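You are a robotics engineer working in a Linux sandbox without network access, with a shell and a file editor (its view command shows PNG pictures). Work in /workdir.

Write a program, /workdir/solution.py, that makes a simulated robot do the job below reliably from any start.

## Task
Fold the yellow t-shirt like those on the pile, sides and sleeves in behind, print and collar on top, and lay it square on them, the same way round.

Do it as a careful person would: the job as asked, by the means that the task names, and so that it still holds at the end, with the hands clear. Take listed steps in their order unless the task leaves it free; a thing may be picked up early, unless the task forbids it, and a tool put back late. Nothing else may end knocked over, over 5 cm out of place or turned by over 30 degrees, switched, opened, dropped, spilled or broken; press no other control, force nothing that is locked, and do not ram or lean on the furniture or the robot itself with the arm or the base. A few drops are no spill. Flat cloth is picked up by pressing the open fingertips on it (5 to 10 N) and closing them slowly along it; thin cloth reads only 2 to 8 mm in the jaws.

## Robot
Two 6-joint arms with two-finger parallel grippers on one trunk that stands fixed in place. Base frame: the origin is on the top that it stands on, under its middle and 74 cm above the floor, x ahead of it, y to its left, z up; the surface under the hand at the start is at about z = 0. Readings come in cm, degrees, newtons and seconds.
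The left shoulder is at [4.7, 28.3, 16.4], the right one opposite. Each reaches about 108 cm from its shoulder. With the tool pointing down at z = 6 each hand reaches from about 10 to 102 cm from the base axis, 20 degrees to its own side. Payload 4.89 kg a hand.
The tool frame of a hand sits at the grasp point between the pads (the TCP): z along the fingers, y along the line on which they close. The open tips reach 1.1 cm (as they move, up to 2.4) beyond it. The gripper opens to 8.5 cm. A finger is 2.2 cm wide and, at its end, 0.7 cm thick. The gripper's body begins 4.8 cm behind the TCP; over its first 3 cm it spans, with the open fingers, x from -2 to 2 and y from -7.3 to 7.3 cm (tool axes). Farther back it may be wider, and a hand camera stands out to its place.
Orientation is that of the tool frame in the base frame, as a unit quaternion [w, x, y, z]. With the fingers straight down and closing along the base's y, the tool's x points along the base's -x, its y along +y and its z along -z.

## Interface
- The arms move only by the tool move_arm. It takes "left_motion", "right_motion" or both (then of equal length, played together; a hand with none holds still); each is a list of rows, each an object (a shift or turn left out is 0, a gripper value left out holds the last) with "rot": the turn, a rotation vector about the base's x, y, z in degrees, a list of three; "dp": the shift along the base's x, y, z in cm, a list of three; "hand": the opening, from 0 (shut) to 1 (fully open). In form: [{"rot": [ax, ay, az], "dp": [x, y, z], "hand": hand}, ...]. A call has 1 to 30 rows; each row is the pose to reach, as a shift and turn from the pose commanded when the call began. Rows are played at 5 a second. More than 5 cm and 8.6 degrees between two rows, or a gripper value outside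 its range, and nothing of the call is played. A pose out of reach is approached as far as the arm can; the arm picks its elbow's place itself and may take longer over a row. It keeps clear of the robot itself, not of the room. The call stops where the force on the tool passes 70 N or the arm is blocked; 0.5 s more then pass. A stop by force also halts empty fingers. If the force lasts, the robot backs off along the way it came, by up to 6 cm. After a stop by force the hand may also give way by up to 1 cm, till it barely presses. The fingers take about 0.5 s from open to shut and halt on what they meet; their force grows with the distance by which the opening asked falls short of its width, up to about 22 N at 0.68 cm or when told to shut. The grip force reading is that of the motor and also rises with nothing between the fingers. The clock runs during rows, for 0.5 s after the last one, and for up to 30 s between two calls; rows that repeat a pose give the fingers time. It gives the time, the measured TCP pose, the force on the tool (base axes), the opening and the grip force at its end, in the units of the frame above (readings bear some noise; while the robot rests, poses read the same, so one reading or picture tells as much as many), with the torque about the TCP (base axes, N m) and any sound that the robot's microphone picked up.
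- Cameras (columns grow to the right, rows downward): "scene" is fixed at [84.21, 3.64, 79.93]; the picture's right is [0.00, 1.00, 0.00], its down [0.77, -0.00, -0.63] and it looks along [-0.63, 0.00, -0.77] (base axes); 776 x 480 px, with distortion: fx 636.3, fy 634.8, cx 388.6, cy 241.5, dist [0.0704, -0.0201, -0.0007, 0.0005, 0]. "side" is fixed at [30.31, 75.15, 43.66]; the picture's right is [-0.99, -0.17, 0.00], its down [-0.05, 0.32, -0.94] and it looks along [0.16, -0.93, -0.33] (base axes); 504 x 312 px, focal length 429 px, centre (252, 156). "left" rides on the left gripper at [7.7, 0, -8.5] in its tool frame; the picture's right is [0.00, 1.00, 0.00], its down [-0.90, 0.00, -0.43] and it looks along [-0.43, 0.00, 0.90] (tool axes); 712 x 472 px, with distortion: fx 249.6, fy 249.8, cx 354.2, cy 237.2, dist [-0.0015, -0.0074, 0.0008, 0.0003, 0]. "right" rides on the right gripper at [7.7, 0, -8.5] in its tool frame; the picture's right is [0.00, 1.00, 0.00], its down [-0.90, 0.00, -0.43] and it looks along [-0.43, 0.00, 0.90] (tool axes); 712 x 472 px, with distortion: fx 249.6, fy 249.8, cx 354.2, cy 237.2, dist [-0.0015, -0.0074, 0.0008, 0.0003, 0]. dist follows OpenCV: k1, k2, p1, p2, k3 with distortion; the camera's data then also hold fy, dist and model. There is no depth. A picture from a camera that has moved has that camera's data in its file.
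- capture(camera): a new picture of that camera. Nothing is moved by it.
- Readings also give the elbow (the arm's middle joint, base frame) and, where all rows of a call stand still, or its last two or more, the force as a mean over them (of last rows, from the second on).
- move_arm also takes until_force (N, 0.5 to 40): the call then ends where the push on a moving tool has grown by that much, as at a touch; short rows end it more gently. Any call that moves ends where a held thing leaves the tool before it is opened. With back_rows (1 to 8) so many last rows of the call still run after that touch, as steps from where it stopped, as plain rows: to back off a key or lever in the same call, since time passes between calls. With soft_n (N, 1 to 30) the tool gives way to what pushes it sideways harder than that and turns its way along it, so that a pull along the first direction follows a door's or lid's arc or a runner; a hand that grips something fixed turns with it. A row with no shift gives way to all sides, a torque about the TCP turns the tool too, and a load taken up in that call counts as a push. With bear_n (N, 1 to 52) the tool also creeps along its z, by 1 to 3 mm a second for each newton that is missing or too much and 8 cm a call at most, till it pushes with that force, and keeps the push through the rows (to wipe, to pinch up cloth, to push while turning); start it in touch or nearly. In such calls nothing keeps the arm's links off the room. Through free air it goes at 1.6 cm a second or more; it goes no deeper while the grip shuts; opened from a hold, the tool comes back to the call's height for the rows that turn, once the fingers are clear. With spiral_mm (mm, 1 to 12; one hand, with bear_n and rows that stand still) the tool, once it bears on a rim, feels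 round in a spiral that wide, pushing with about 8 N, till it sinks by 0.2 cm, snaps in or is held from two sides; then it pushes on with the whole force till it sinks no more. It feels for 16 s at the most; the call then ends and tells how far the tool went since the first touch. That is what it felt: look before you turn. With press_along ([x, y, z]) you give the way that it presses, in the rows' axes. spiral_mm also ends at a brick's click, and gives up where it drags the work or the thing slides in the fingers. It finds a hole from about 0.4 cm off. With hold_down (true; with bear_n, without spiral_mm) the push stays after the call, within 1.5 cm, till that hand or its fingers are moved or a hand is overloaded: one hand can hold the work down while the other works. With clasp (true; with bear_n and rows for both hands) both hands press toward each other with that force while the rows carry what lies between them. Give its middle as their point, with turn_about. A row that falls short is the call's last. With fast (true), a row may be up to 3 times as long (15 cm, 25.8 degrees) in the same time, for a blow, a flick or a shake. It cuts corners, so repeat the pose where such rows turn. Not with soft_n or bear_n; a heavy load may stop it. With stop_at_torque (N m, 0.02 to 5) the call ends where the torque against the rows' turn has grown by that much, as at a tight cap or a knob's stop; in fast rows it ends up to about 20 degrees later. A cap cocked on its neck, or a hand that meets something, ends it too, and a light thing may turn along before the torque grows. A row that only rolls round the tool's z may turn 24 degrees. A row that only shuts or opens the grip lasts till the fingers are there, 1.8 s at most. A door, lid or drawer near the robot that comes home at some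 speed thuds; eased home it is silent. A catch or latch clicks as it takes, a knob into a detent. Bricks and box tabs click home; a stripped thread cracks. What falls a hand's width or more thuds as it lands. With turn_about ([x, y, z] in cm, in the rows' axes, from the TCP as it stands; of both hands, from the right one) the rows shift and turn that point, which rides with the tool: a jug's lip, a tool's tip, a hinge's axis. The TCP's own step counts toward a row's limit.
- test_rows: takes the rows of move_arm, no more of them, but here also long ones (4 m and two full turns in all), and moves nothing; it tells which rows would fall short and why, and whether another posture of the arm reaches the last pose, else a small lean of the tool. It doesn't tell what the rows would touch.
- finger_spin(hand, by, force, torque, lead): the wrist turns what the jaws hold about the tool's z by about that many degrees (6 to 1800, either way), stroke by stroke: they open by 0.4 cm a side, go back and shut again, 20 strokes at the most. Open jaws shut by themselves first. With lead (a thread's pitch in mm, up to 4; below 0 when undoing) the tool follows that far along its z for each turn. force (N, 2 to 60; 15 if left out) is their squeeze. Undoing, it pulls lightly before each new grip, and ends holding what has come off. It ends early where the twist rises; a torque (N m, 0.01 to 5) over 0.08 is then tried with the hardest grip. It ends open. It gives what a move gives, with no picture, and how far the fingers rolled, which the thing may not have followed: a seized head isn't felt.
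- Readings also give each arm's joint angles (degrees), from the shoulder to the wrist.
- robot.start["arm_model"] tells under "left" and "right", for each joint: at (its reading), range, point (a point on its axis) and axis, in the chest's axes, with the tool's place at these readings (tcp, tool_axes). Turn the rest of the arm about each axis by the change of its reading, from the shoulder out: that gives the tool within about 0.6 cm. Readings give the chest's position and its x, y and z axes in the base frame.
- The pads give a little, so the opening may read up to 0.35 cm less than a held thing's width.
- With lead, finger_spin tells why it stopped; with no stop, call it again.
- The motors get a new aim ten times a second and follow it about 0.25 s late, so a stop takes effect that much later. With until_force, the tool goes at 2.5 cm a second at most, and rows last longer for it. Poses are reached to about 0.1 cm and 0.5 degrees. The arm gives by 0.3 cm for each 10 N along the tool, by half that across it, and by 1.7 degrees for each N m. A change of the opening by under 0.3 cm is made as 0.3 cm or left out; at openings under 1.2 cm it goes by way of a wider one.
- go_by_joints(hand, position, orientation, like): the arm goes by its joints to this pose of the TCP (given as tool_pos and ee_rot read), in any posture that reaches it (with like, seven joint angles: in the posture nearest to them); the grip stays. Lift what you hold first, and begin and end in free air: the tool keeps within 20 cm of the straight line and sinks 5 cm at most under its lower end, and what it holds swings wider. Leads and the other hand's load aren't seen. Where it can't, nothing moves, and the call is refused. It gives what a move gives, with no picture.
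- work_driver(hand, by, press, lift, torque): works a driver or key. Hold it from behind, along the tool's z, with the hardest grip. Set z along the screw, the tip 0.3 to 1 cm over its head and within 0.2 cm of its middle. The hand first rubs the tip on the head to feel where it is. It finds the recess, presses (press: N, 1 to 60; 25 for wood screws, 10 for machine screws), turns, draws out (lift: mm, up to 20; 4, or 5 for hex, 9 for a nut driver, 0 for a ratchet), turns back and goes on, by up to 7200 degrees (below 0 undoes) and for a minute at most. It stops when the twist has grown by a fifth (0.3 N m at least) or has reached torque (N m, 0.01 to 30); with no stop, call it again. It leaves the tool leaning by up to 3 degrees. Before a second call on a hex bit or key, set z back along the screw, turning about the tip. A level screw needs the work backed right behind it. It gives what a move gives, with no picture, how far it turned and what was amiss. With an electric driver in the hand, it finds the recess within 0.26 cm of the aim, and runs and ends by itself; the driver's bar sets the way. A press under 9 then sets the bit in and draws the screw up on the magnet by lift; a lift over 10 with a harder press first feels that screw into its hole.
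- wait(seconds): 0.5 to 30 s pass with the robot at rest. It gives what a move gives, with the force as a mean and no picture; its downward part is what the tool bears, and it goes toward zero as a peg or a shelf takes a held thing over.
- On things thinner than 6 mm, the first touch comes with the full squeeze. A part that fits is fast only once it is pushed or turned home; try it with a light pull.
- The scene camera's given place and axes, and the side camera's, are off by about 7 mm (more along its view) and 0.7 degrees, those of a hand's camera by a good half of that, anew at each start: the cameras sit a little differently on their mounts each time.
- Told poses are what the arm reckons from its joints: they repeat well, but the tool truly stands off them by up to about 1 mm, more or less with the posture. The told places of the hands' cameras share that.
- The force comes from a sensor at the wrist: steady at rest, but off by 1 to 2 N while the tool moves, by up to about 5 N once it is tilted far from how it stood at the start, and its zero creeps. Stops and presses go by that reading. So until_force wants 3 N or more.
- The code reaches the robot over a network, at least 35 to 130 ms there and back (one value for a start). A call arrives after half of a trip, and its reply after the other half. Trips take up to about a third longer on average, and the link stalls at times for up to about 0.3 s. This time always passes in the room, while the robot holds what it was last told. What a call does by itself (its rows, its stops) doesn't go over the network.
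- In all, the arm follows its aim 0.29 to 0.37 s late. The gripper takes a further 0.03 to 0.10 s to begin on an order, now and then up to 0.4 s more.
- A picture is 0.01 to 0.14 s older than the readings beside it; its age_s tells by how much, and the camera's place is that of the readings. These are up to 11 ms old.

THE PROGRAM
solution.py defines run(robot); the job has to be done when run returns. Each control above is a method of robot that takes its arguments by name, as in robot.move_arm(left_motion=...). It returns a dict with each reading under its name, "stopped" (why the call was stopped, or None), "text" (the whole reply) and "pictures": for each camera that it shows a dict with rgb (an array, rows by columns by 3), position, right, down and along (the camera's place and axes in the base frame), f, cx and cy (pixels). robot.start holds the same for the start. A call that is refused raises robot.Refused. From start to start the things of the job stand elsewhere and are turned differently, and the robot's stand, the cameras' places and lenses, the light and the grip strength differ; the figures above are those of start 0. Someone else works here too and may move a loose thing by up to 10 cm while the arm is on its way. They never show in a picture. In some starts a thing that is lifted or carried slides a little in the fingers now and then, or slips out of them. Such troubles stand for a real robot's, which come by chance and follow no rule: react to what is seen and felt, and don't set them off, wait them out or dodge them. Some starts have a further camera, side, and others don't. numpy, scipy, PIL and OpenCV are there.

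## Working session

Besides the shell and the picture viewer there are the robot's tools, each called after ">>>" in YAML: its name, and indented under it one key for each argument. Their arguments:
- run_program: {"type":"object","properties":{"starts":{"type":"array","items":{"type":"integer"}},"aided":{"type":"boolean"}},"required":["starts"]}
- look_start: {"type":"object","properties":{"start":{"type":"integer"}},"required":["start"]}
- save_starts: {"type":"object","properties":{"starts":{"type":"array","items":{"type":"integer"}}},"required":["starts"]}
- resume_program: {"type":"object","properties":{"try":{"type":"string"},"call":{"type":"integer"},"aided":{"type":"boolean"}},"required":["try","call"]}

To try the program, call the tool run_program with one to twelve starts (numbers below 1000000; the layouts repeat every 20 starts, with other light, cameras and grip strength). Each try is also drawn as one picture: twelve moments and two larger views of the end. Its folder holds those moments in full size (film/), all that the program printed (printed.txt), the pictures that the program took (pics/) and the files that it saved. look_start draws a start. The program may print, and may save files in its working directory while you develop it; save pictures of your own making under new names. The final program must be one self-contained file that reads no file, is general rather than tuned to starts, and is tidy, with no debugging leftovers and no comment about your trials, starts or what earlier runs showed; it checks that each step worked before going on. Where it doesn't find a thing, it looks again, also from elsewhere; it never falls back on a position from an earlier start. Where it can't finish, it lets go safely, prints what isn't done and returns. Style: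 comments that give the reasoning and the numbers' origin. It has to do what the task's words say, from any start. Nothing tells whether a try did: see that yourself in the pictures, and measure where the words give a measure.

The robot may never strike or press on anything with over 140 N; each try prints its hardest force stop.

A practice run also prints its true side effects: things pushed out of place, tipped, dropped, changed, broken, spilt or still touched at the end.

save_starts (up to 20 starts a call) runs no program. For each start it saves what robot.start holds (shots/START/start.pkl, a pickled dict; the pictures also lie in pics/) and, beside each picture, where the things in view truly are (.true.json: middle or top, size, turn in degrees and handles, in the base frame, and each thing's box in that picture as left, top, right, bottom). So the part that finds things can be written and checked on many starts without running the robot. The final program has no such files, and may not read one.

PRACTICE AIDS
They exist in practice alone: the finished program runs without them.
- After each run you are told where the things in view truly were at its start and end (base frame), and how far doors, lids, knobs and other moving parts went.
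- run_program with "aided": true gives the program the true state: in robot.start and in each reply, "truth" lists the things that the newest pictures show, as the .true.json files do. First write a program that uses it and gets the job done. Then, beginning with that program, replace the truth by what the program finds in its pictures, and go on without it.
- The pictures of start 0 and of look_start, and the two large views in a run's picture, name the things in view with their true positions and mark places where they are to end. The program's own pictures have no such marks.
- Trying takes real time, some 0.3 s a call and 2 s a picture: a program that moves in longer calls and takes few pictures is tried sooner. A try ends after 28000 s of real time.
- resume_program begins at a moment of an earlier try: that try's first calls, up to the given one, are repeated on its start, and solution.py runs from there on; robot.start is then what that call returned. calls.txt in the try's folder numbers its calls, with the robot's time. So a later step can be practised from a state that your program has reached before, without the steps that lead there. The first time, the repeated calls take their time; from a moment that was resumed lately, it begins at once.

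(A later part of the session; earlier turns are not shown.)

>>> run_program:
  starts: [700,701,702,703,704,705,706,707,708,709,710,717]

```text
start 700: the program ran to its end; ended at 178 s after 100 calls; force stops 0; side effects: none; picture: runs/052_start700/film.png
truly, at the start (base frame, cm): yellow t-shirt middle [39.6, 5.7, 0.2], its own corners (two of the hem, then the upper outer ends) [[22.8, -13.4, 0.2], [16.3, 16.0, 0.3], [44.5, 30.4, 0.3], [54.4, -14.6, 0.3]], the middle of its top edge [57.2, 9.6, 0.2], 100% lying open; folded yellow t-shirt middle [42.8, -33.2, 3.0], turned -118.0 degrees; folded yellow t-shirt middle [42.5, -34.0, 1.0], turned -121.0 degrees; silk primula pot middle [74.0, 52.8, 6.5], turned -90.0 degrees
truly, at the end (base frame, cm): yellow t-shirt middle [42.1, -32.8, 5.5], its own corners (two of the hem, then the upper outer ends) [[52.2, -33.1, 5.5], [48.1, -41.1, 4.9], [46.0, -31.2, 6.2], [43.0, -37.3, 5.7]], the middle of its top edge [50.0, -37.8, 5.0], 26% lying open; folded yellow t-shirt middle [42.8, -33.2, 3.0], turned -118.0 degrees; folded yellow t-shirt middle [42.5, -34.0, 1.0], turned -121.0 degrees
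The shirt lies folded on the pile.

start 701: the program ran to its end; ended at 192 s after 111 calls; force stops 0; side effects: none; picture: runs/052_start701/film.png
truly, at the start (base frame, cm): yellow t-shirt middle [37.3, 14.2, 0.2], its own corners (two of the hem, then the upper outer ends) [[17.0, -1.1, 0.2], [16.6, 29.0, 0.3], [47.1, 37.3, 0.3], [47.7, -8.7, 0.3]], the middle of its top edge [55.3, 14.4, 0.2], 100% lying open; folded yellow t-shirt middle [46.0, -28.3, 3.0], turned -96.0 degrees; silk primula pot middle [74.0, 62.8, 6.5], turned -90.0 degrees; folded yellow t-shirt middle [46.5, -29.0, 1.0], turned -98.0 degrees
truly, at the end (base frame, cm): yellow t-shirt middle [45.2, -28.5, 5.5], its own corners (two of the hem, then the upper outer ends) [[54.1, -25.9, 5.1], [53.3, -33.6, 5.1], [47.9, -25.9, 6.0], [47.8, -32.2, 5.6]], the middle of its top edge [54.3, -29.7, 4.9], 27% lying open; folded yellow t-shirt middle [46.1, -28.3, 3.0], turned -96.0 degrees; folded yellow t-shirt middle [46.5, -29.0, 1.0], turned -98.0 degrees
The shirt lies folded on the pile.

start 702: the program ran to its end; ended at 172 s after 99 calls; force stops 0; side effects: none; picture: runs/052_start702/film.png
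truly, at the start (base frame, cm): yellow t-shirt middle [47.3, -4.5, 0.2], its own corners (two of the hem, then the upper outer ends) [[29.5, -22.7, 0.2], [24.6, 7.0, 0.3], [53.5, 19.8, 0.3], [61.0, -25.6, 0.3]], the middle of its top edge [65.0, -1.6, 0.2], 100% lying open; folded yellow t-shirt middle [43.8, -39.1, 3.0], turned -107.0 degrees; folded yellow t-shirt middle [43.9, -39.9, 1.0], turned -109.0 degrees
truly, at the end (base frame, cm): yellow t-shirt middle [42.9, -38.7, 5.5], its own corners (two of the hem, then the upper outer ends) [[52.7, -37.8, 5.1], [50.5, -45.1, 4.8], [46.2, -35.1, 5.8], [43.2, -41.2, 5.2]], the middle of its top edge [51.5, -42.0, 4.7], 25% lying open; folded yellow t-shirt middle [43.8, -39.1, 3.0], turned -107.0 degrees; folded yellow t-shirt middle [43.9, -39.9, 1.0], turned -109.0 degrees
The shirt lies folded on the pile.

start 703: the program ran to its end; ended at 233 s after 120 calls; force stops 0; side effects: none; picture: runs/052_start703/film.png
truly, at the start (base frame, cm): yellow t-shirt middle [33.3, -5.9, 0.2], its own corners (two of the hem, then the upper outer ends) [[13.4, -21.8, 0.2], [12.2, 8.3, 0.3], [42.4, 17.5, 0.3], [44.3, -28.5, 0.3]], the middle of its top edge [51.3, -5.1, 0.2], 100% lying open; silk primula pot middle [64.0, 47.8, 6.5], turned -90.0 degrees; folded yellow t-shirt middle [33.2, -44.9, 3.0], turned -63.0 degrees; folded yellow t-shirt middle [34.0, -45.1, 1.0], turned -66.0 degrees
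truly, at the end (base frame, cm): yellow t-shirt middle [32.3, -45.7, 5.6], its own corners (two of the hem, then the upper outer ends) [[38.9, -38.6, 5.5], [41.8, -46.0, 4.5], [32.1, -41.1, 5.8], [35.3, -47.8, 5.6]], the middle of its top edge [40.4, -41.8, 5.2], 25% lying open; folded yellow t-shirt middle [33.2, -44.9, 3.0], turned -63.0 degrees; folded yellow t-shirt middle [34.0, -45.1, 1.0], turned -66.0 degrees; silk primula pot middle [64.0, 47.8, 6.5], turned -90.0 degrees
The shirt lies folded on the pile.

start 704: the program ran to its end; ended at 379 s after 127 calls; force stops 0; side effects: none; picture: runs/052_start704/film.png
truly, at the start (base frame, cm): yellow t-shirt middle [25.2, 6.8, 0.2], its own corners (two of the hem, then the upper outer ends) [[0.8, 14.1, 0.2], [24.8, 32.3, 0.3], [49.6, 12.7, 0.3], [12.9, -15.1, 0.3]], the middle of its top edge [36.0, -7.5, 0.2], 100% lying open
truly, at the end (base frame, cm): yellow t-shirt middle [-17.0, -8.7, 5.7], its own corners (two of the hem, then the upper outer ends) [[-8.4, -7.9, 5.6], [-11.5, -18.4, 5.2], [-13.5, -5.9, 6.8], [-15.0, -12.7, 4.9]], the middle of its top edge [-11.1, -12.1, 5.5], 24% lying open; folded yellow t-shirt middle [-16.3, -8.8, 3.0], turned -116.0 degrees; folded yellow t-shirt middle [-15.8, -9.4, 1.0], turned -118.0 degrees
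The shirt lies folded on the pile.

start 705: the program ran to its end; ended at 204 s after 112 calls; force stops 0; side effects: none; picture: runs/052_start705/film.png
truly, at the start (base frame, cm): yellow t-shirt middle [44.4, 11.2, 0.2], its own corners (two of the hem, then the upper outer ends) [[23.4, -3.2, 0.2], [24.4, 26.9, 0.3], [55.3, 33.8, 0.3], [53.7, -12.2, 0.3]], the middle of its top edge [62.4, 10.6, 0.2], 100% lying open; silk primula pot middle [74.0, 57.8, 6.5], turned -90.0 degrees; folded yellow t-shirt middle [28.3, -36.3, 3.0], turned -78.0 degrees; folded yellow t-shirt middle [29.0, -36.4, 1.0], turned -81.0 degrees
truly, at the end (base frame, cm): yellow t-shirt middle [27.5, -36.8, 5.8], its own corners (two of the hem, then the upper outer ends) [[34.5, -29.8, 4.9], [36.1, -42.5, 4.3], [29.1, -32.8, 6.0], [30.8, -40.0, 5.9]], the middle of its top edge [36.2, -34.9, 4.2], 25% lying open; folded yellow t-shirt middle [28.3, -36.3, 3.0], turned -78.0 degrees; folded yellow t-shirt middle [29.0, -36.4, 1.0], turned -81.0 degrees
The shirt lies folded on the pile.

start 706: the program ran to its end; ended at 316 s after 127 calls; force stops 0; side effects: none; picture: runs/052_start706/film.png
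truly, at the start (base frame, cm): yellow t-shirt middle [28.9, 3.7, 0.2], its own corners (two of the hem, then the upper outer ends) [[7.2, 17.0, 0.2], [35.1, 28.3, 0.3], [54.0, 3.0, 0.3], [11.4, -14.4, 0.3]], the middle of its top edge [35.7, -13.0, 0.2], 100% lying open; silk primula pot middle [82.6, 13.3, 6.5], turned -135.0 degrees; silk primula pot middle [101.1, 31.9, 6.5], turned -135.0 degrees
truly, at the end (base frame, cm): yellow t-shirt middle [-9.6, -20.4, 5.5], its own corners (two of the hem, then the upper outer ends) [[-0.9, -24.2, 4.5], [-8.5, -30.1, 5.1], [-5.8, -20.7, 5.8], [-10.2, -23.5, 4.6]], the middle of its top edge [-3.9, -27.8, 4.5], 27% lying open; folded yellow t-shirt middle [-8.8, -21.0, 3.0], turned -145.0 degrees; folded yellow t-shirt middle [-9.1, -21.7, 1.0], turned -148.0 degrees
The shirt lies folded on the pile.

start 707: the program ran to its end; ended at 190 s after 111 calls; force stops 0; side effects: none; picture: runs/052_start707/film.png
truly, at the start (base frame, cm): yellow t-shirt middle [38.5, 11.8, 0.2], its own corners (two of the hem, then the upper outer ends) [[18.3, -3.6, 0.2], [17.7, 26.5, 0.3], [48.1, 35.0, 0.3], [49.0, -11.0, 0.3]], the middle of its top edge [56.5, 12.2, 0.2], 100% lying open; silk primula pot middle [74.0, 62.8, 6.5], turned -90.0 degrees; folded yellow t-shirt middle [36.2, -30.7, 3.0], turned -94.0 degrees; folded yellow t-shirt middle [36.7, -31.4, 1.0], turned -97.0 degrees
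truly, at the end (base frame, cm): yellow t-shirt middle [35.6, -30.8, 5.6], its own corners (two of the hem, then the upper outer ends) [[44.1, -27.2, 5.1], [43.5, -35.5, 5.4], [37.7, -27.2, 6.2], [37.8, -34.3, 5.0]], the middle of its top edge [44.4, -31.0, 5.3], 25% lying open; folded yellow t-shirt middle [36.2, -30.7, 3.0], turned -94.0 degrees; folded yellow t-shirt middle [36.7, -31.4, 1.0], turned -97.0 degrees
The shirt lies folded on the pile.

start 708: the program ran to its end; ended at 180 s after 100 calls; force stops 0; side effects: none; picture: runs/052_start708/film.png
truly, at the start (base frame, cm): yellow t-shirt middle [38.3, 2.0, 0.2], its own corners (two of the hem, then the upper outer ends) [[20.2, -15.9, 0.2], [15.8, 13.9, 0.3], [44.9, 26.2, 0.3], [51.6, -19.3, 0.3]], the middle of its top edge [56.1, 4.6, 0.2], 100% lying open; folded yellow t-shirt middle [27.9, -30.0, 3.0], turned -54.0 degrees; silk primula pot middle [74.0, 52.8, 6.5], turned -90.0 degrees; folded yellow t-shirt middle [28.6, -30.6, 1.0], turned -57.0 degrees
truly, at the end (base frame, cm): yellow t-shirt middle [27.3, -30.7, 5.5], its own corners (two of the hem, then the upper outer ends) [[31.5, -20.9, 4.9], [37.6, -28.3, 5.0], [25.1, -25.7, 6.2], [31.4, -32.1, 5.1]], the middle of its top edge [35.7, -26.8, 5.0], 26% lying open; folded yellow t-shirt middle [27.9, -30.0, 3.0], turned -54.0 degrees; folded yellow t-shirt middle [28.6, -30.6, 1.0], turned -57.0 degrees
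The shirt lies folded on the pile.

start 709: the program ran to its end; ended at 231 s after 119 calls; force stops 0; side effects: none; picture: runs/052_start709/film.png
truly, at the start (base frame, cm): yellow t-shirt middle [32.0, -5.3, 0.2], its own corners (two of the hem, then the upper outer ends) [[13.7, -23.0, 0.2], [9.6, 6.8, 0.2], [38.9, 18.8, 0.3], [45.1, -26.8, 0.3]], the middle of its top edge [49.8, -2.9, 0.2], 100% lying open; folded yellow t-shirt middle [34.7, -49.1, 3.0], turned -71.0 degrees; folded yellow t-shirt middle [35.4, -49.1, 1.0], turned -74.0 degrees
truly, at the end (base frame, cm): yellow t-shirt middle [34.2, -49.5, 5.5], its own corners (two of the hem, then the upper outer ends) [[40.4, -42.0, 4.5], [44.9, -51.0, 5.0], [35.0, -44.7, 5.6], [35.8, -51.7, 5.6]], the middle of its top edge [43.0, -47.6, 4.3], 26% lying open; folded yellow t-shirt middle [34.7, -49.1, 3.0], turned -71.0 degrees; folded yellow t-shirt middle [35.4, -49.1, 1.0], turned -74.0 degrees; silk primula pot middle [64.0, 42.8, 6.5], turned -90.0 degrees
The shirt lies folded on the pile.

start 710: the program ran to its end; ended at 169 s after 100 calls; force stops 0; side effects: none; picture: runs/052_start710/film.png
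truly, at the start (base frame, cm): yellow t-shirt middle [42.0, 3.9, 0.2], its own corners (two of the hem, then the upper outer ends) [[28.0, -17.3, 0.2], [17.6, 10.9, 0.3], [43.6, 29.0, 0.3], [59.5, -14.3, 0.3]], the middle of its top edge [59.0, 10.1, 0.2], 100% lying open; silk primula pot middle [74.0, 52.8, 6.5], turned -90.0 degrees; folded yellow t-shirt middle [51.5, -39.5, 3.0], turned -110.0 degrees; folded yellow t-shirt middle [51.5, -40.4, 1.0], turned -112.0 degrees
truly, at the end (base frame, cm): yellow t-shirt middle [50.3, -39.7, 5.4], its own corners (two of the hem, then the upper outer ends) [[60.6, -37.6, 5.0], [56.8, -46.7, 4.7], [53.6, -35.4, 5.7], [51.9, -44.1, 5.6]], the middle of its top edge [59.2, -44.0, 4.2], 27% lying open; folded yellow t-shirt middle [51.5, -39.5, 3.0], turned -110.0 degrees; folded yellow t-shirt middle [51.5, -40.4, 1.0], turned -112.0 degrees
The shirt lies folded on the pile.

start 717: the program ran to its end; ended at 193 s after 112 calls; force stops 0; side effects: none; picture: runs/052_start717/film.png
truly, at the start (base frame, cm): yellow t-shirt middle [36.3, 1.4, 0.2], its own corners (two of the hem, then the upper outer ends) [[13.0, -8.9, 0.2], [19.5, 20.5, 0.3], [51.1, 21.7, 0.3], [41.2, -23.3, 0.3]], the middle of its top edge [53.9, -2.5, 0.2], 100% lying open; folded yellow t-shirt middle [33.7, -37.9, 3.0], turned -66.0 degrees; folded yellow t-shirt middle [34.4, -37.9, 1.0], turned -68.0 degrees; silk primula pot middle [74.0, 52.8, 6.5], turned -90.0 degrees
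truly, at the end (base frame, cm): yellow t-shirt middle [32.7, -38.7, 5.5], its own corners (two of the hem, then the upper outer ends) [[38.2, -30.0, 4.8], [42.3, -38.2, 5.1], [33.4, -35.1, 5.9], [35.0, -39.7, 4.7]], the middle of its top edge [42.1, -35.6, 4.4], 26% lying open; folded yellow t-shirt middle [33.7, -37.9, 3.0], turned -66.0 degrees; folded yellow t-shirt middle [34.4, -37.9, 1.0], turned -68.0 degrees
The shirt lies folded on the pile.
```

```bash
cd /workdir; python3 dev/fin2.py 052
```

```text
700 pile 18.3 x 16.6 | shirt 17.9 x 17.2 shift [0.  0.1] turn 0.9 stray 0.5 | extent minus pile [0.1 0. ] [0.2 0.3] The shirt lies folded on the pile.
701 pile 18.3 x 16.6 | shirt 18.1 x 17.9 shift [-0.1 -0.2] turn 0.5 stray 0.5 | extent minus pile [-0.  -0.7] [0.1 0.4] The shirt lies folded on the pile.
702 pile 18.2 x 16.5 | shirt 17.6 x 16.8 shift [-0.3  0.3] turn -0.2 stray 0.4 | extent minus pile [-0.  -0.1] [-0.3  0.6] The shirt lies folded on the pile.
703 pile 18.6 x 16.9 | shirt 18.1 x 18.0 shift [-0.4 -0.2] turn 0.7 stray 0.5 | extent minus pile [-0.  -0.5] [-0.4  0.2] The shirt lies folded on the pile.
704 pile 18.9 x 17.3 | shirt 18.1 x 17.9 shift [-0.2  0.2] turn 1.1 stray 0.3 | extent minus pile [0.2 0. ] [-0.4  0.6] The shirt lies folded on the pile.
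705 pile 18.5 x 16.9 | shirt 17.3 x 18.0 shift [-0.1 -0. ] turn -0.1 stray 0.4 | extent minus pile [ 0.6 -0.5] [-0.3  0.4] The shirt lies folded on the pile.
706 pile 18.5 x 16.7 | shirt 18.1 x 18.3 shift [-0.1  0.1] turn 2.0 stray 0.6 | extent minus pile [ 0.1 -0.7] [0.4 1. ] The shirt lies folded on the pile.
707 pile 18.3 x 16.6 | shirt 17.3 x 18.0 shift [0.1 0. ] turn 2.0 stray 0.4 | extent minus pile [ 0.6 -0.5] [-0.1  0.9] The shirt lies folded on the pile.
708 pile 18.5 x 16.8 | shirt 17.8 x 17.5 shift [-0.2 -0.3] turn -1.3 stray 0.6 | extent minus pile [ 0.  -0.5] [-0.1  0.4] The shirt lies folded on the pile.
709 pile 18.1 x 16.5 | shirt 17.7 x 17.2 shift [-0.  -0.3] turn 0.2 stray 0.6 | extent minus pile [ 0.2 -0.4] [ 0.2 -0. ] The shirt lies folded on the pile.
710 pile 18.4 x 16.7 | shirt 18.6 x 17.4 shift [-0.2 -0.3] turn 0.7 stray 0.5 | extent minus pile [-0.3 -0.6] [ 0.2 -0.1] The shirt lies folded on the pile.
717 pile 18.4 x 16.8 | shirt 18.4 x 17.4 shift [-0.2 -0.3] turn 0.0 stray 0.6 | extent minus pile [-0.2 -0.6] [0.1 0.4] The shirt lies folded on the pile.
```

View /workdir/pics/m.png

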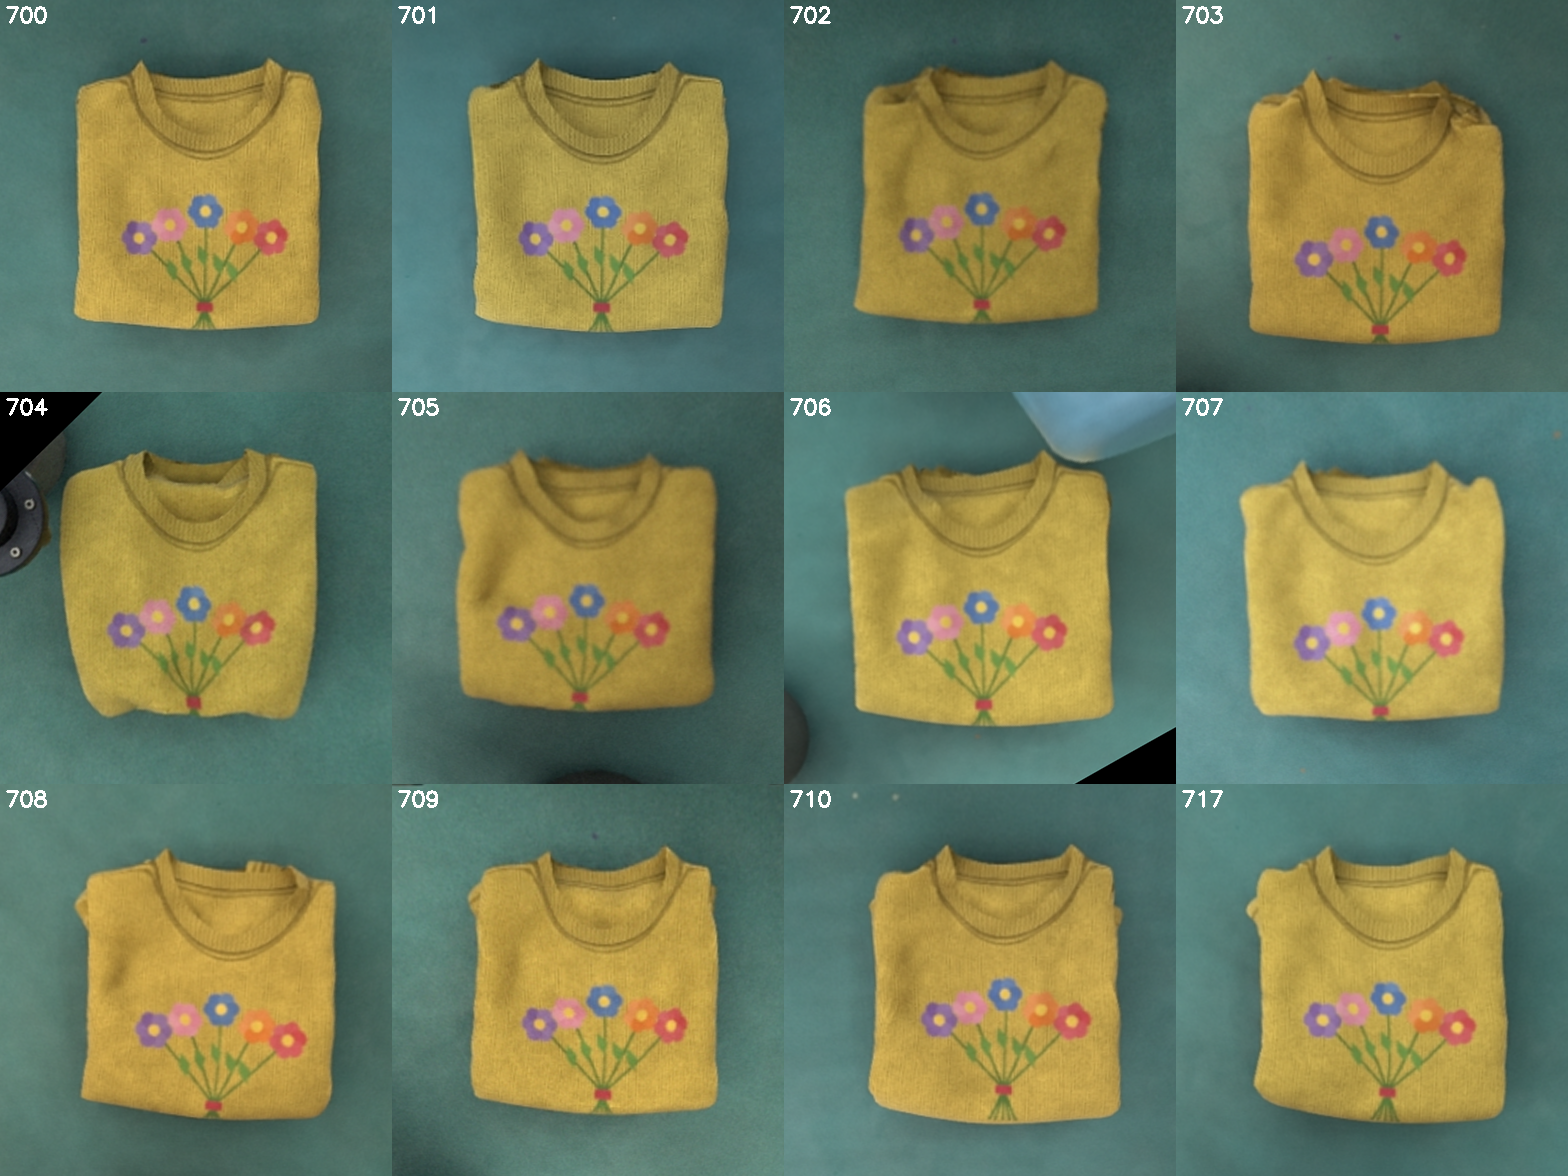

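>>> run_program:
  starts: [711,712,713,714,715,716,718,719,723,724,726,737]

```text
start 711: the program ran to its end; ended at 190 s after 111 calls; force stops 0; side effects: none; picture: runs/053_start711/film.png
truly, at the start (base frame, cm): yellow t-shirt middle [30.5, -2.8, 0.2], its own corners (two of the hem, then the upper outer ends) [[8.1, -14.9, 0.2], [12.2, 14.9, 0.3], [43.6, 18.7, 0.3], [37.4, -26.9, 0.3]], the middle of its top edge [48.3, -5.2, 0.2], 100% lying open; folded yellow t-shirt middle [39.1, -39.0, 3.0], turned -99.0 degrees; silk primula pot middle [69.0, 47.8, 6.5], turned -90.0 degrees; folded yellow t-shirt middle [39.5, -39.8, 1.0], turned -101.0 degrees
truly, at the end (base frame, cm): yellow t-shirt middle [38.2, -39.3, 5.4], its own corners (two of the hem, then the upper outer ends) [[46.6, -35.8, 5.3], [46.3, -45.2, 4.9], [40.5, -35.1, 5.4], [39.6, -43.9, 5.4]], the middle of its top edge [47.8, -41.5, 4.7], 27% lying open; folded yellow t-shirt middle [39.1, -39.0, 3.0], turned -99.0 degrees; folded yellow t-shirt middle [39.5, -39.8, 1.0], turned -101.0 degrees
The shirt lies folded on the pile.

start 712: the program ran to its end; ended at 200 s after 112 calls; force stops 0; side effects: none; picture: runs/053_start712/film.png
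truly, at the start (base frame, cm): yellow t-shirt middle [40.7, 9.4, 0.2], its own corners (two of the hem, then the upper outer ends) [[16.9, 0.3, 0.2], [24.9, 29.4, 0.2], [56.6, 28.9, 0.3], [44.3, -15.5, 0.3]], the middle of its top edge [58.0, 4.6, 0.2], 100% lying open; silk primula pot middle [74.0, 57.8, 6.5], turned -90.0 degrees; folded yellow t-shirt middle [27.3, -23.9, 3.0], turned -117.0 degrees; folded yellow t-shirt middle [27.1, -24.8, 1.0], turned -120.0 degrees
truly, at the end (base frame, cm): yellow t-shirt middle [26.4, -23.7, 5.3], its own corners (two of the hem, then the upper outer ends) [[37.0, -23.1, 4.8], [31.5, -32.5, 5.1], [29.3, -21.6, 5.1], [26.9, -27.2, 4.7]], the middle of its top edge [35.0, -28.3, 4.4], 28% lying open; folded yellow t-shirt middle [27.3, -23.9, 3.0], turned -117.0 degrees; folded yellow t-shirt middle [27.1, -24.8, 1.0], turned -120.0 degrees
The shirt lies folded on the pile.

start 713: the program ran to its end; ended at 195 s after 112 calls; force stops 0; side effects: none; picture: runs/053_start713/film.png
truly, at the start (base frame, cm): yellow t-shirt middle [32.6, -3.3, 0.2], its own corners (two of the hem, then the upper outer ends) [[10.5, -15.9, 0.2], [14.0, 14.1, 0.3], [45.3, 18.5, 0.3], [40.0, -27.3, 0.3]], the middle of its top edge [50.5, -5.3, 0.2], 100% lying open; folded yellow t-shirt middle [34.9, -45.0, 3.0], turned -83.0 degrees; folded yellow t-shirt middle [35.6, -45.2, 1.0], turned -85.0 degrees; silk primula pot middle [69.0, 42.8, 6.5], turned -90.0 degrees
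truly, at the end (base frame, cm): yellow t-shirt middle [34.1, -45.3, 5.4], its own corners (two of the hem, then the upper outer ends) [[41.7, -37.8, 4.8], [43.5, -49.6, 5.2], [35.2, -42.2, 5.0], [37.1, -47.6, 4.6]], the middle of its top edge [43.5, -44.5, 4.4], 27% lying open; folded yellow t-shirt middle [34.9, -45.0, 3.0], turned -83.0 degrees; folded yellow t-shirt middle [35.6, -45.2, 1.0], turned -85.0 degrees
The shirt lies folded on the pile.

start 714: the program ran to its end; ended at 194 s after 112 calls; force stops 0; side effects: none; picture: runs/053_start714/film.png
truly, at the start (base frame, cm): yellow t-shirt middle [31.1, -8.3, 0.2], its own corners (two of the hem, then the upper outer ends) [[12.5, -25.7, 0.2], [9.0, 4.2, 0.3], [38.4, 15.7, 0.3], [43.8, -30.0, 0.3]], the middle of its top edge [49.0, -6.2, 0.2], 100% lying open
truly, at the end (base frame, cm): yellow t-shirt middle [25.1, -45.3, 5.4], its own corners (two of the hem, then the upper outer ends) [[34.1, -45.8, 5.0], [31.8, -52.4, 5.0], [26.6, -43.1, 6.0], [25.6, -48.4, 5.4]], the middle of its top edge [33.4, -49.3, 4.9], 26% lying open; folded yellow t-shirt middle [25.9, -45.5, 3.0], turned -116.0 degrees; folded yellow t-shirt middle [25.7, -46.4, 1.0], turned -118.0 degrees
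The shirt lies folded on the pile.

start 715: the program ran to its end; ended at 185 s after 111 calls; force stops 0; side effects: none; picture: runs/053_start715/film.png
truly, at the start (base frame, cm): yellow t-shirt middle [36.2, -1.4, 0.2], its own corners (two of the hem, then the upper outer ends) [[15.9, -16.7, 0.2], [15.5, 13.4, 0.3], [46.0, 21.7, 0.3], [46.6, -24.3, 0.3]], the middle of its top edge [54.2, -1.2, 0.2], 100% lying open; silk primula pot middle [74.0, 52.8, 6.5], turned -90.0 degrees; folded yellow t-shirt middle [49.0, -37.8, 3.0], turned -102.0 degrees; folded yellow t-shirt middle [49.3, -38.6, 1.0], turned -105.0 degrees
truly, at the end (base frame, cm): yellow t-shirt middle [48.3, -37.9, 5.4], its own corners (two of the hem, then the upper outer ends) [[57.2, -35.5, 5.0], [56.6, -44.5, 5.0], [51.1, -34.4, 5.3], [49.7, -41.9, 5.6]], the middle of its top edge [57.3, -40.5, 4.9], 26% lying open; folded yellow t-shirt middle [49.0, -37.8, 3.0], turned -102.0 degrees; folded yellow t-shirt middle [49.3, -38.6, 1.0], turned -105.0 degrees
The shirt lies folded on the pile.

start 716: the program ran to its end; ended at 198 s after 112 calls; force stops 0; side effects: none; picture: runs/053_start716/film.png
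truly, at the start (base frame, cm): yellow t-shirt middle [35.4, -6.6, 0.2], its own corners (two of the hem, then the upper outer ends) [[14.3, -20.8, 0.2], [15.5, 9.2, 0.3], [46.4, 16.0, 0.3], [44.6, -30.0, 0.3]], the middle of its top edge [53.4, -7.3, 0.2], 100% lying open; folded yellow t-shirt middle [35.9, -46.1, 3.0], turned -61.0 degrees; folded yellow t-shirt middle [36.6, -46.4, 1.0], turned -64.0 degrees; silk primula pot middle [74.0, 47.8, 6.5], turned -90.0 degrees
truly, at the end (base frame, cm): yellow t-shirt middle [35.6, -46.8, 5.4], its own corners (two of the hem, then the upper outer ends) [[40.4, -39.1, 5.0], [45.9, -45.8, 5.0], [35.9, -42.1, 5.4], [39.2, -48.1, 4.9]], the middle of its top edge [44.1, -42.6, 5.4], 27% lying open; folded yellow t-shirt middle [35.9, -46.1, 3.0], turned -61.0 degrees; folded yellow t-shirt middle [36.6, -46.4, 1.0], turned -64.0 degrees
The shirt lies folded on the pile.

start 718: the program ran to its end; ended at 185 s after 101 calls; force stops 0; side effects: none; picture: runs/053_start718/film.png
truly, at the start (base frame, cm): yellow t-shirt middle [39.2, -4.2, 0.2], its own corners (two of the hem, then the upper outer ends) [[14.5, -10.0, 0.2], [26.3, 17.7, 0.3], [57.6, 13.0, 0.3], [39.5, -29.3, 0.3]], the middle of its top edge [55.8, -11.3, 0.2], 100% lying open; folded yellow t-shirt middle [32.9, -52.3, 3.0], turned -74.0 degrees; folded yellow t-shirt middle [33.6, -52.3, 1.0], turned -77.0 degrees
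truly, at the end (base frame, cm): yellow t-shirt middle [32.0, -53.0, 5.5], its own corners (two of the hem, then the upper outer ends) [[38.7, -45.7, 5.0], [41.6, -53.9, 5.0], [32.4, -49.3, 5.4], [35.1, -54.5, 5.1]], the middle of its top edge [40.8, -50.2, 4.8], 26% lying open; folded yellow t-shirt middle [32.9, -52.3, 3.0], turned -74.0 degrees; folded yellow t-shirt middle [33.6, -52.3, 1.0], turned -77.0 degrees
The shirt lies folded on the pile.

start 719: the program ran to its end; ended at 173 s after 100 calls; force stops 0; side effects: none; picture: runs/053_start719/film.png
truly, at the start (base frame, cm): yellow t-shirt middle [43.7, -3.6, 0.2], its own corners (two of the hem, then the upper outer ends) [[21.1, -15.3, 0.2], [25.8, 14.5, 0.3], [57.2, 17.6, 0.3], [50.1, -27.9, 0.3]], the middle of its top edge [61.5, -6.4, 0.2], 100% lying open; folded yellow t-shirt middle [51.0, -43.9, 3.0], turned -61.0 degrees; folded yellow t-shirt middle [51.7, -44.1, 1.0], turned -64.0 degrees; silk primula pot middle [74.0, 47.8, 6.5], turned -90.0 degrees
truly, at the end (base frame, cm): yellow t-shirt middle [50.4, -44.8, 5.5], its own corners (two of the hem, then the upper outer ends) [[55.9, -36.2, 4.9], [60.4, -45.1, 5.1], [49.5, -40.3, 5.4], [53.9, -45.4, 4.7]], the middle of its top edge [58.4, -40.1, 4.8], 26% lying open; folded yellow t-shirt middle [51.0, -43.9, 3.0], turned -61.0 degrees; folded yellow t-shirt middle [51.7, -44.1, 1.0], turned -64.0 degrees
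The shirt lies folded on the pile.

start 723: the program ran to its end; ended at 223 s after 120 calls; force stops 0; side effects: none; picture: runs/053_start723/film.png
truly, at the start (base frame, cm): yellow t-shirt middle [33.3, -5.9, 0.2], its own corners (two of the hem, then the upper outer ends) [[13.4, -21.8, 0.2], [12.2, 8.3, 0.3], [42.4, 17.5, 0.3], [44.3, -28.5, 0.3]], the middle of its top edge [51.3, -5.1, 0.2], 100% lying open; folded yellow t-shirt middle [33.2, -44.9, 3.0], turned -63.0 degrees; folded yellow t-shirt middle [34.0, -45.1, 1.0], turned -66.0 degrees; silk primula pot middle [64.0, 47.8, 6.5], turned -90.0 degrees
truly, at the end (base frame, cm): yellow t-shirt middle [32.3, -45.5, 5.4], its own corners (two of the hem, then the upper outer ends) [[37.9, -37.0, 5.1], [42.8, -46.4, 5.0], [31.6, -42.8, 5.9], [35.0, -47.0, 4.6]], the middle of its top edge [40.6, -41.3, 5.0], 27% lying open; folded yellow t-shirt middle [33.2, -44.9, 3.0], turned -63.0 degrees; folded yellow t-shirt middle [34.0, -45.1, 1.0], turned -66.0 degrees; silk primula pot middle [64.0, 47.8, 6.5], turned -90.0 degrees
The shirt lies folded on the pile.

start 724: the program ran to its end; ended at 380 s after 143 calls; force stops 0; side effects: none; picture: runs/053_start724/film.png
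truly, at the start (base frame, cm): yellow t-shirt middle [25.2, 6.8, 0.2], its own corners (two of the hem, then the upper outer ends) [[0.8, 14.1, 0.2], [24.8, 32.3, 0.3], [49.6, 12.7, 0.3], [12.9, -15.1, 0.3]], the middle of its top edge [36.0, -7.5, 0.2], 100% lying open; silk primula pot middle [82.6, 20.4, 6.5], turned -135.0 degrees
truly, at the end (base frame, cm): yellow t-shirt middle [-16.8, -8.8, 5.7], its own corners (two of the hem, then the upper outer ends) [[-6.7, -8.8, 5.6], [-10.8, -17.5, 5.3], [-13.6, -5.6, 6.0], [-16.0, -13.7, 5.4]], the middle of its top edge [-10.2, -13.0, 5.0], 23% lying open; folded yellow t-shirt middle [-16.3, -8.8, 3.0], turned -116.0 degrees; folded yellow t-shirt middle [-15.8, -9.4, 1.0], turned -118.0 degrees
The shirt lies folded on the pile.

start 726: the program ran to its end; ended at 291 s after 126 calls; force stops 0; side effects: none; picture: runs/053_start726/film.png
truly, at the start (base frame, cm): yellow t-shirt middle [28.9, 3.7, 0.2], its own corners (two of the hem, then the upper outer ends) [[7.2, 17.0, 0.2], [35.1, 28.3, 0.3], [54.0, 3.0, 0.3], [11.4, -14.4, 0.3]], the middle of its top edge [35.7, -13.0, 0.2], 100% lying open; silk primula pot middle [82.6, 13.3, 6.5], turned -135.0 degrees
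truly, at the end (base frame, cm): yellow t-shirt middle [-9.5, -19.9, 5.5], its own corners (two of the hem, then the upper outer ends) [[-0.6, -23.3, 4.6], [-10.1, -29.8, 4.3], [-8.7, -19.1, 6.1], [-10.5, -22.6, 4.8]], the middle of its top edge [-4.0, -27.5, 4.2], 27% lying open; folded yellow t-shirt middle [-8.8, -21.0, 3.0], turned -145.0 degrees; folded yellow t-shirt middle [-9.1, -21.7, 1.0], turned -148.0 degrees
The shirt lies folded on the pile.

start 737: the program ran to its end; ended at 195 s after 112 calls; force stops 0; side effects: none; picture: runs/053_start737/film.png
truly, at the start (base frame, cm): yellow t-shirt middle [36.3, 1.4, 0.2], its own corners (two of the hem, then the upper outer ends) [[13.0, -8.9, 0.2], [19.5, 20.5, 0.3], [51.1, 21.7, 0.3], [41.2, -23.3, 0.3]], the middle of its top edge [53.9, -2.5, 0.2], 100% lying open; folded yellow t-shirt middle [33.7, -37.9, 3.0], turned -66.0 degrees; folded yellow t-shirt middle [34.4, -37.9, 1.0], turned -68.0 degrees
truly, at the end (base frame, cm): yellow t-shirt middle [32.8, -38.3, 5.4], its own corners (two of the hem, then the upper outer ends) [[38.9, -29.6, 5.1], [42.7, -38.0, 4.9], [33.5, -33.9, 5.2], [35.6, -40.1, 5.0]], the middle of its top edge [42.1, -35.8, 4.8], 27% lying open; folded yellow t-shirt middle [33.7, -37.9, 3.0], turned -66.0 degrees; folded yellow t-shirt middle [34.4, -37.9, 1.0], turned -68.0 degrees
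The shirt lies folded on the pile.
```

```bash
cd /workdir; python3 dev/fin2.py 053; cat runs/053_start724/calls.txt | cut -c1-110 | sed -n 85,143p
```

```text
711 pile 18.6 x 16.8 | shirt 18.7 x 17.7 shift [ 0.  -0.3] turn -0.7 stray 0.5 | extent minus pile [-0.1 -0.7] [0.4 0.1] The shirt lies folded on the pile.
712 pile 18.3 x 16.6 | shirt 18.1 x 17.8 shift [-0.2 -0. ] turn 1.2 stray 0.4 | extent minus pile [-0.1 -0.8] [0.1 0.5] The shirt lies folded on the pile.
713 pile 18.2 x 16.6 | shirt 17.8 x 17.7 shift [-0.2 -0.2] turn -0.6 stray 0.6 | extent minus pile [ 0.  -0.8] [0.  0.4] The shirt lies folded on the pile.
714 pile 17.8 x 16.2 | shirt 17.2 x 17.1 shift [-0.1  0.1] turn -0.0 stray 0.6 | extent minus pile [ 0.2 -0.4] [0.1 0.3] The shirt lies folded on the pile.
715 pile 18.0 x 16.5 | shirt 17.7 x 17.4 shift [ 0.  -0.2] turn 0.4 stray 0.4 | extent minus pile [ 0.2 -0.6] [0.1 0.4] The shirt lies folded on the pile.
716 pile 19.1 x 17.4 | shirt 19.1 x 19.1 shift [ 0.1 -0.2] turn 1.2 stray 0.5 | extent minus pile [ 0.1 -0.9] [0.3 0.6] The shirt lies folded on the pile.
718 pile 17.9 x 16.3 | shirt 17.5 x 17.2 shift [-0.2 -0.2] turn 1.2 stray 0.3 | extent minus pile [ 0.1 -0.8] [-0.1  0.1] The shirt lies folded on the pile.
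719 pile 18.4 x 16.8 | shirt 18.1 x 18.0 shift [-0.2 -0.2] turn 1.1 stray 0.6 | extent minus pile [-0.  -0.9] [-0.   0.3] The shirt lies folded on the pile.
723 pile 18.8 x 17.0 | shirt 18.3 x 18.4 shift [-0.2  0. ] turn 2.2 stray 0.3 | extent minus pile [-0.  -0.7] [-0.2  0.7] The shirt lies folded on the pile.
724 pile 18.2 x 16.6 | shirt 17.4 x 16.9 shift [0.2 0. ] turn -0.1 stray 0.7 | extent minus pile [ 0.7 -0.1] [ 0.5 -0.1] The shirt lies folded on the pile.
726 pile 18.4 x 16.8 | shirt 18.0 x 18.6 shift [-0.4  0.4] turn 0.1 stray 0.4 | extent minus pile [-0.2 -0.5] [-0.4  1.3] The shirt lies folded on the pile.
737 pile 17.9 x 16.2 | shirt 17.7 x 17.3 shift [-0.3 -0. ] turn 0.0 stray 0.5 | extent minus pile [-0.1 -0.6] [0.  0.4] The shirt lies folded on the pile.
85 211.8 s move_arm
86 213.3 s move_arm
87 216.0 s move_arm
88 221.0 s move_arm
89 224.3 s move_arm
90 227.9 s move_arm
91 229.0 s wait
92 229.0 s capture
93 239.9 s move_arm
94 241.0 s wait
95 241.0 s capture
96 241.1 s capture
97 242.4 s move_arm
98 243.8 s move_arm
99 246.9 s move_arm
100 249.9 s move_arm
101 251.4 s move_arm
102 254.4 s move_arm
103 255.4 s wait
104 255.5 s capture
105 260.3 s move_arm
106 260.4 s test_rows
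107 261.4 s wait
108 261.6 s capture
109 261.6 s capture
110 262.9 s move_arm
111 264.6 s move_arm
112 267.2 s move_arm
113 270.0 s move_arm
114 271.9 s move_arm
115 276.1 s move_arm
116 279.8 s move_arm
117 297.7 s move_arm
118 303.0 s move_arm
119 304.2 s wait
120 304.2 s capture
121 320.9 s move_arm
122 325.3 s move_arm
123 326.4 s wait
124 326.4 s capture
125 349.9 s move_arm
126 349.9 s test_rows
127 351.0 s wait
128 351.0 s capture
129 351.1 s capture
130 352.4 s move_arm
131 353.5 s move_arm
132 356.1 s move_arm
133 358.0 s move_arm
134 362.4 s move_arm
135 366.9 s move_arm
136 367.9 s wait
137 368.0 s capture
138 368.1 s capture
139 369.5 s move_arm
140 372.1 s move_arm
141 378.7 s move_arm
142 379.8 s wait
143 379.8 s capture
```

View /workdir/pics/m.png

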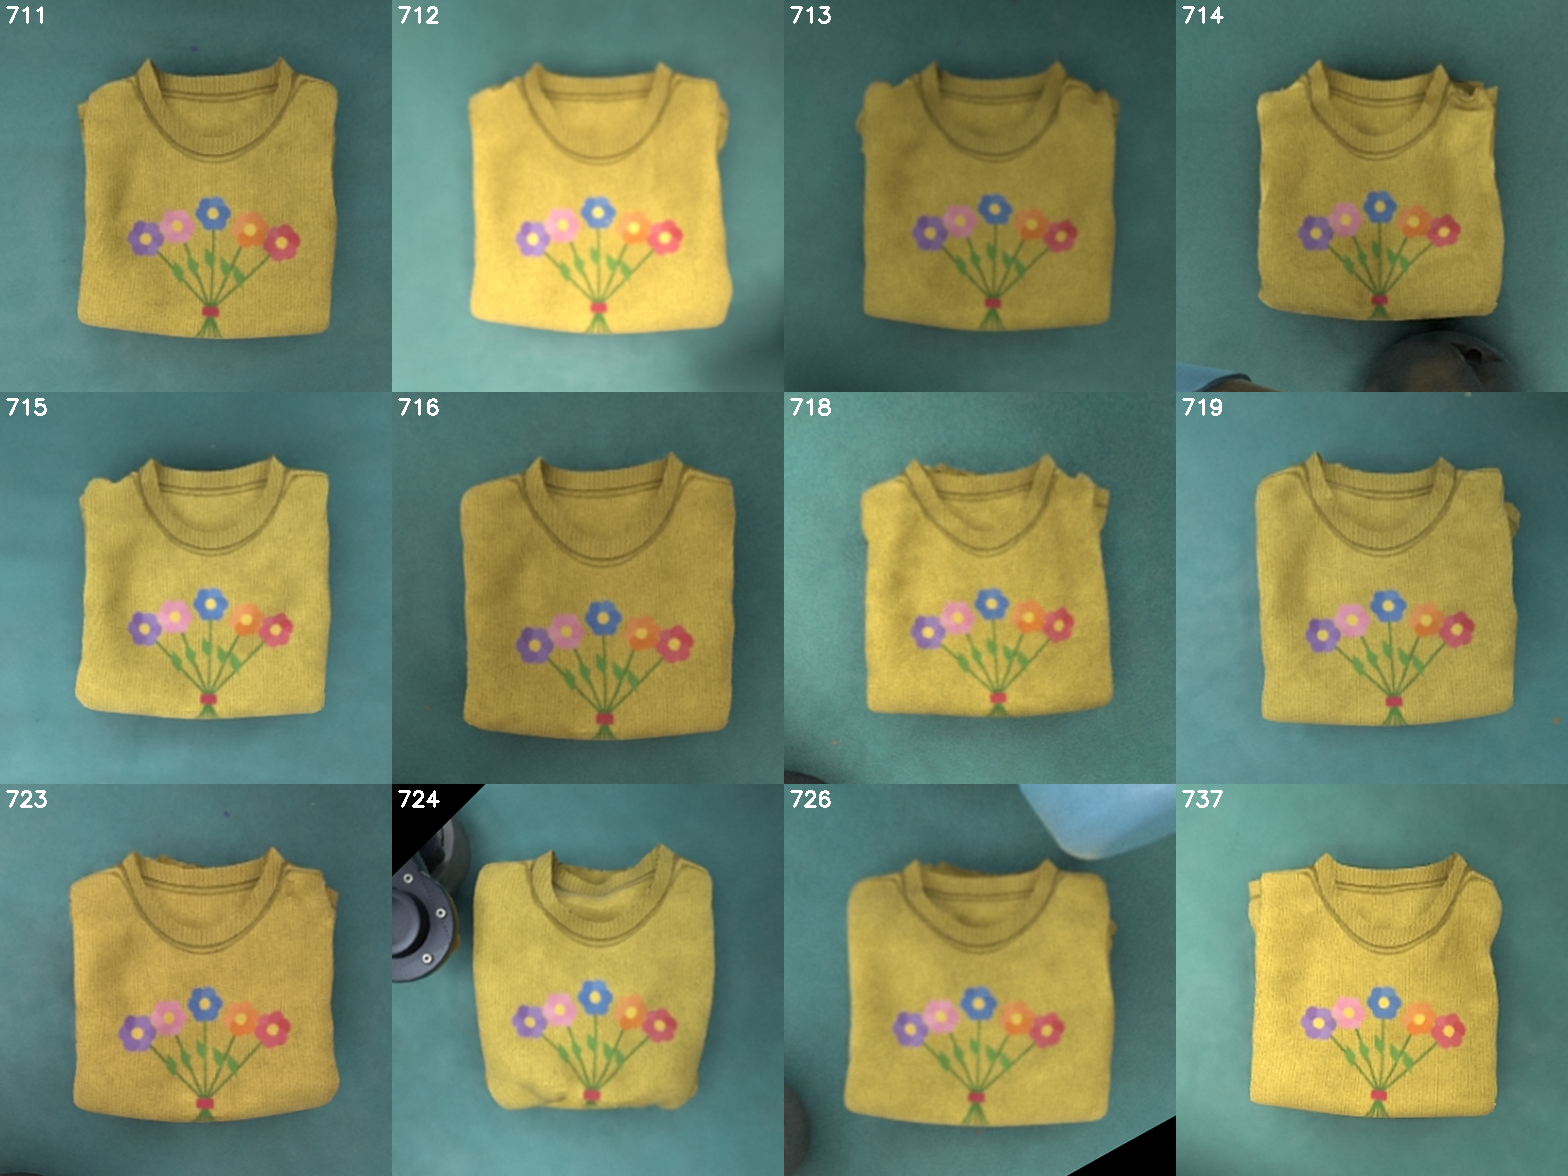

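```bash
cd /workdir; cmp solution.py runs/053_start724/solution.py && cmp solution.py runs/052_start700/solution.py && echo same; head -3 runs/053_start724/calls.txt; cat runs/05[23]_*/calls.txt | cut -d' ' -f4- | sort | uniq -c; cat runs/05[23]_*/printed.txt | sort | uniq -c; for d in runs/052_start704 runs/053_start724 runs/052_start703 runs/053_start723 runs/052_start709 runs/052_start701 runs/052_start700; do echo $d; awk '{printf "%s", substr($4,1,1)} END {print ""}' $d/calls.txt; done; ls runs/053_start724/pics | grep png | tr '\n' ' '; grep -n "open(\|import \|print(" solution.py; awk 'length>120' solution.py
```

```text
same
1 4.3 s move_arm
2 7.9 s move_arm
3 9.0 s wait
    676 capture
   1426 move_arm
    123 test_rows
    485 wait
     24 The shirt lies folded on the pile.
runs/052_start704
mmwcmwcmwcmmwcmwccmmmmmmwcmtwccmmmmmmwcmwccmmmmmmwcmtwccmmmmmmwcmtwccmmmmmmwcmwccmmmmmmwcmtwccmmmmmmmmwcmmwcmtwccmmmmmmwccmmmwc
runs/053_start724
mmwcmwcmwcmwcmmwcmwccmmmmmmwcmtwccmmmmmmwcmwccmmmmmmwcmtwccmmmmmmwcmwccmmmmmmwcmtwccmmmmmmwcmwccmmmmmmwcmtwccmmmmmmmmmwcmmwcmtwccmmmmmmwccmmmwc
runs/052_start703
mwcmwcmwcmwcmwccmmmmmmwcmtwccmmmmmmwcmtwccmmmmmmwcmtwccmmmmmmwcmwccmmmmmmmwcmtwccmmmmmmmmwcmwcmtmwcmwcmtwccmmmmmwccmmmwc
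runs/053_start723
mwcmwcmwcmwcmwccmmmmmmwcmtwccmmmmmmwcmtwccmmmmmmwcmtwccmmmmmmwcmwccmmmmmmmwcmtwccmmmmmmmmwcmwcmtmwcmwcmtwccmmmmmwccmmmwc
runs/052_start709
mwcmwcmwcmwcmwccmmmmmmwcmtwccmmmmmmwcmtwccmmmmmmwcmtwccmmmmmmwcmwccmmmmmmwcmtwccmmmmmmmmwcmwcmtmwcmwcmtwccmmmmmwccmmmwc
runs/052_start701
mwcmwcmwcmwcmwccmmmmmmwcmtwccmmmmmmwcmtwccmmmmmmwcmtwccmmmmmmwcmwccmmmmmmwcmtwccmmmmmmmmwcmwcmtwccmmmmmwccmmmwc
runs/052_start700
mwcmwcmwcmwcmtwccmmmmmmwcmtwccmmmmmmwcmtwccmmmmmmwcmwccmmmmmmmwcmtwccmmmmmmmmwcmwcmtwccmmmmmwccmmmwc
000_left.png 000_right.png 000_scene.png 000_side.png 005_right.png 009_right.png 013_right.png 016_right.png 022_right.png 026_left.png 027_right.png 037_right.png 042_left.png 043_right.png 053_right.png 057_left.png 058_right.png 067_right.png 072_left.png 073_right.png 082_right.png 086_left.png 087_right.png 096_right.png 100_left.png 101_right.png 111_right.png 115_left.png 116_right.png 125_right.png 129_left.png 130_right.png 143_right.png 148_right.png 153_left.png 154_right.png 162_left.png 163_right.png 169_right.png 9:import itertools
10:from collections import namedtuple
12:import cv2
13:import numpy as np
14:from scipy import ndimage
15:from scipy.optimize import minimize
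16:from scipy.spatial.transform import Rotation
1147:                print(f"The {hand} hand couldn't be lifted clear: {trouble}")
1336:        print('The shirt lies folded on the pile' + (', but ' + ' and '.join(faults) if faults else '') + '.')
1339:        print(f'Stopped: {trouble}. Not done: {", ".join(job.to_do) or "a neat fold"}.')
```

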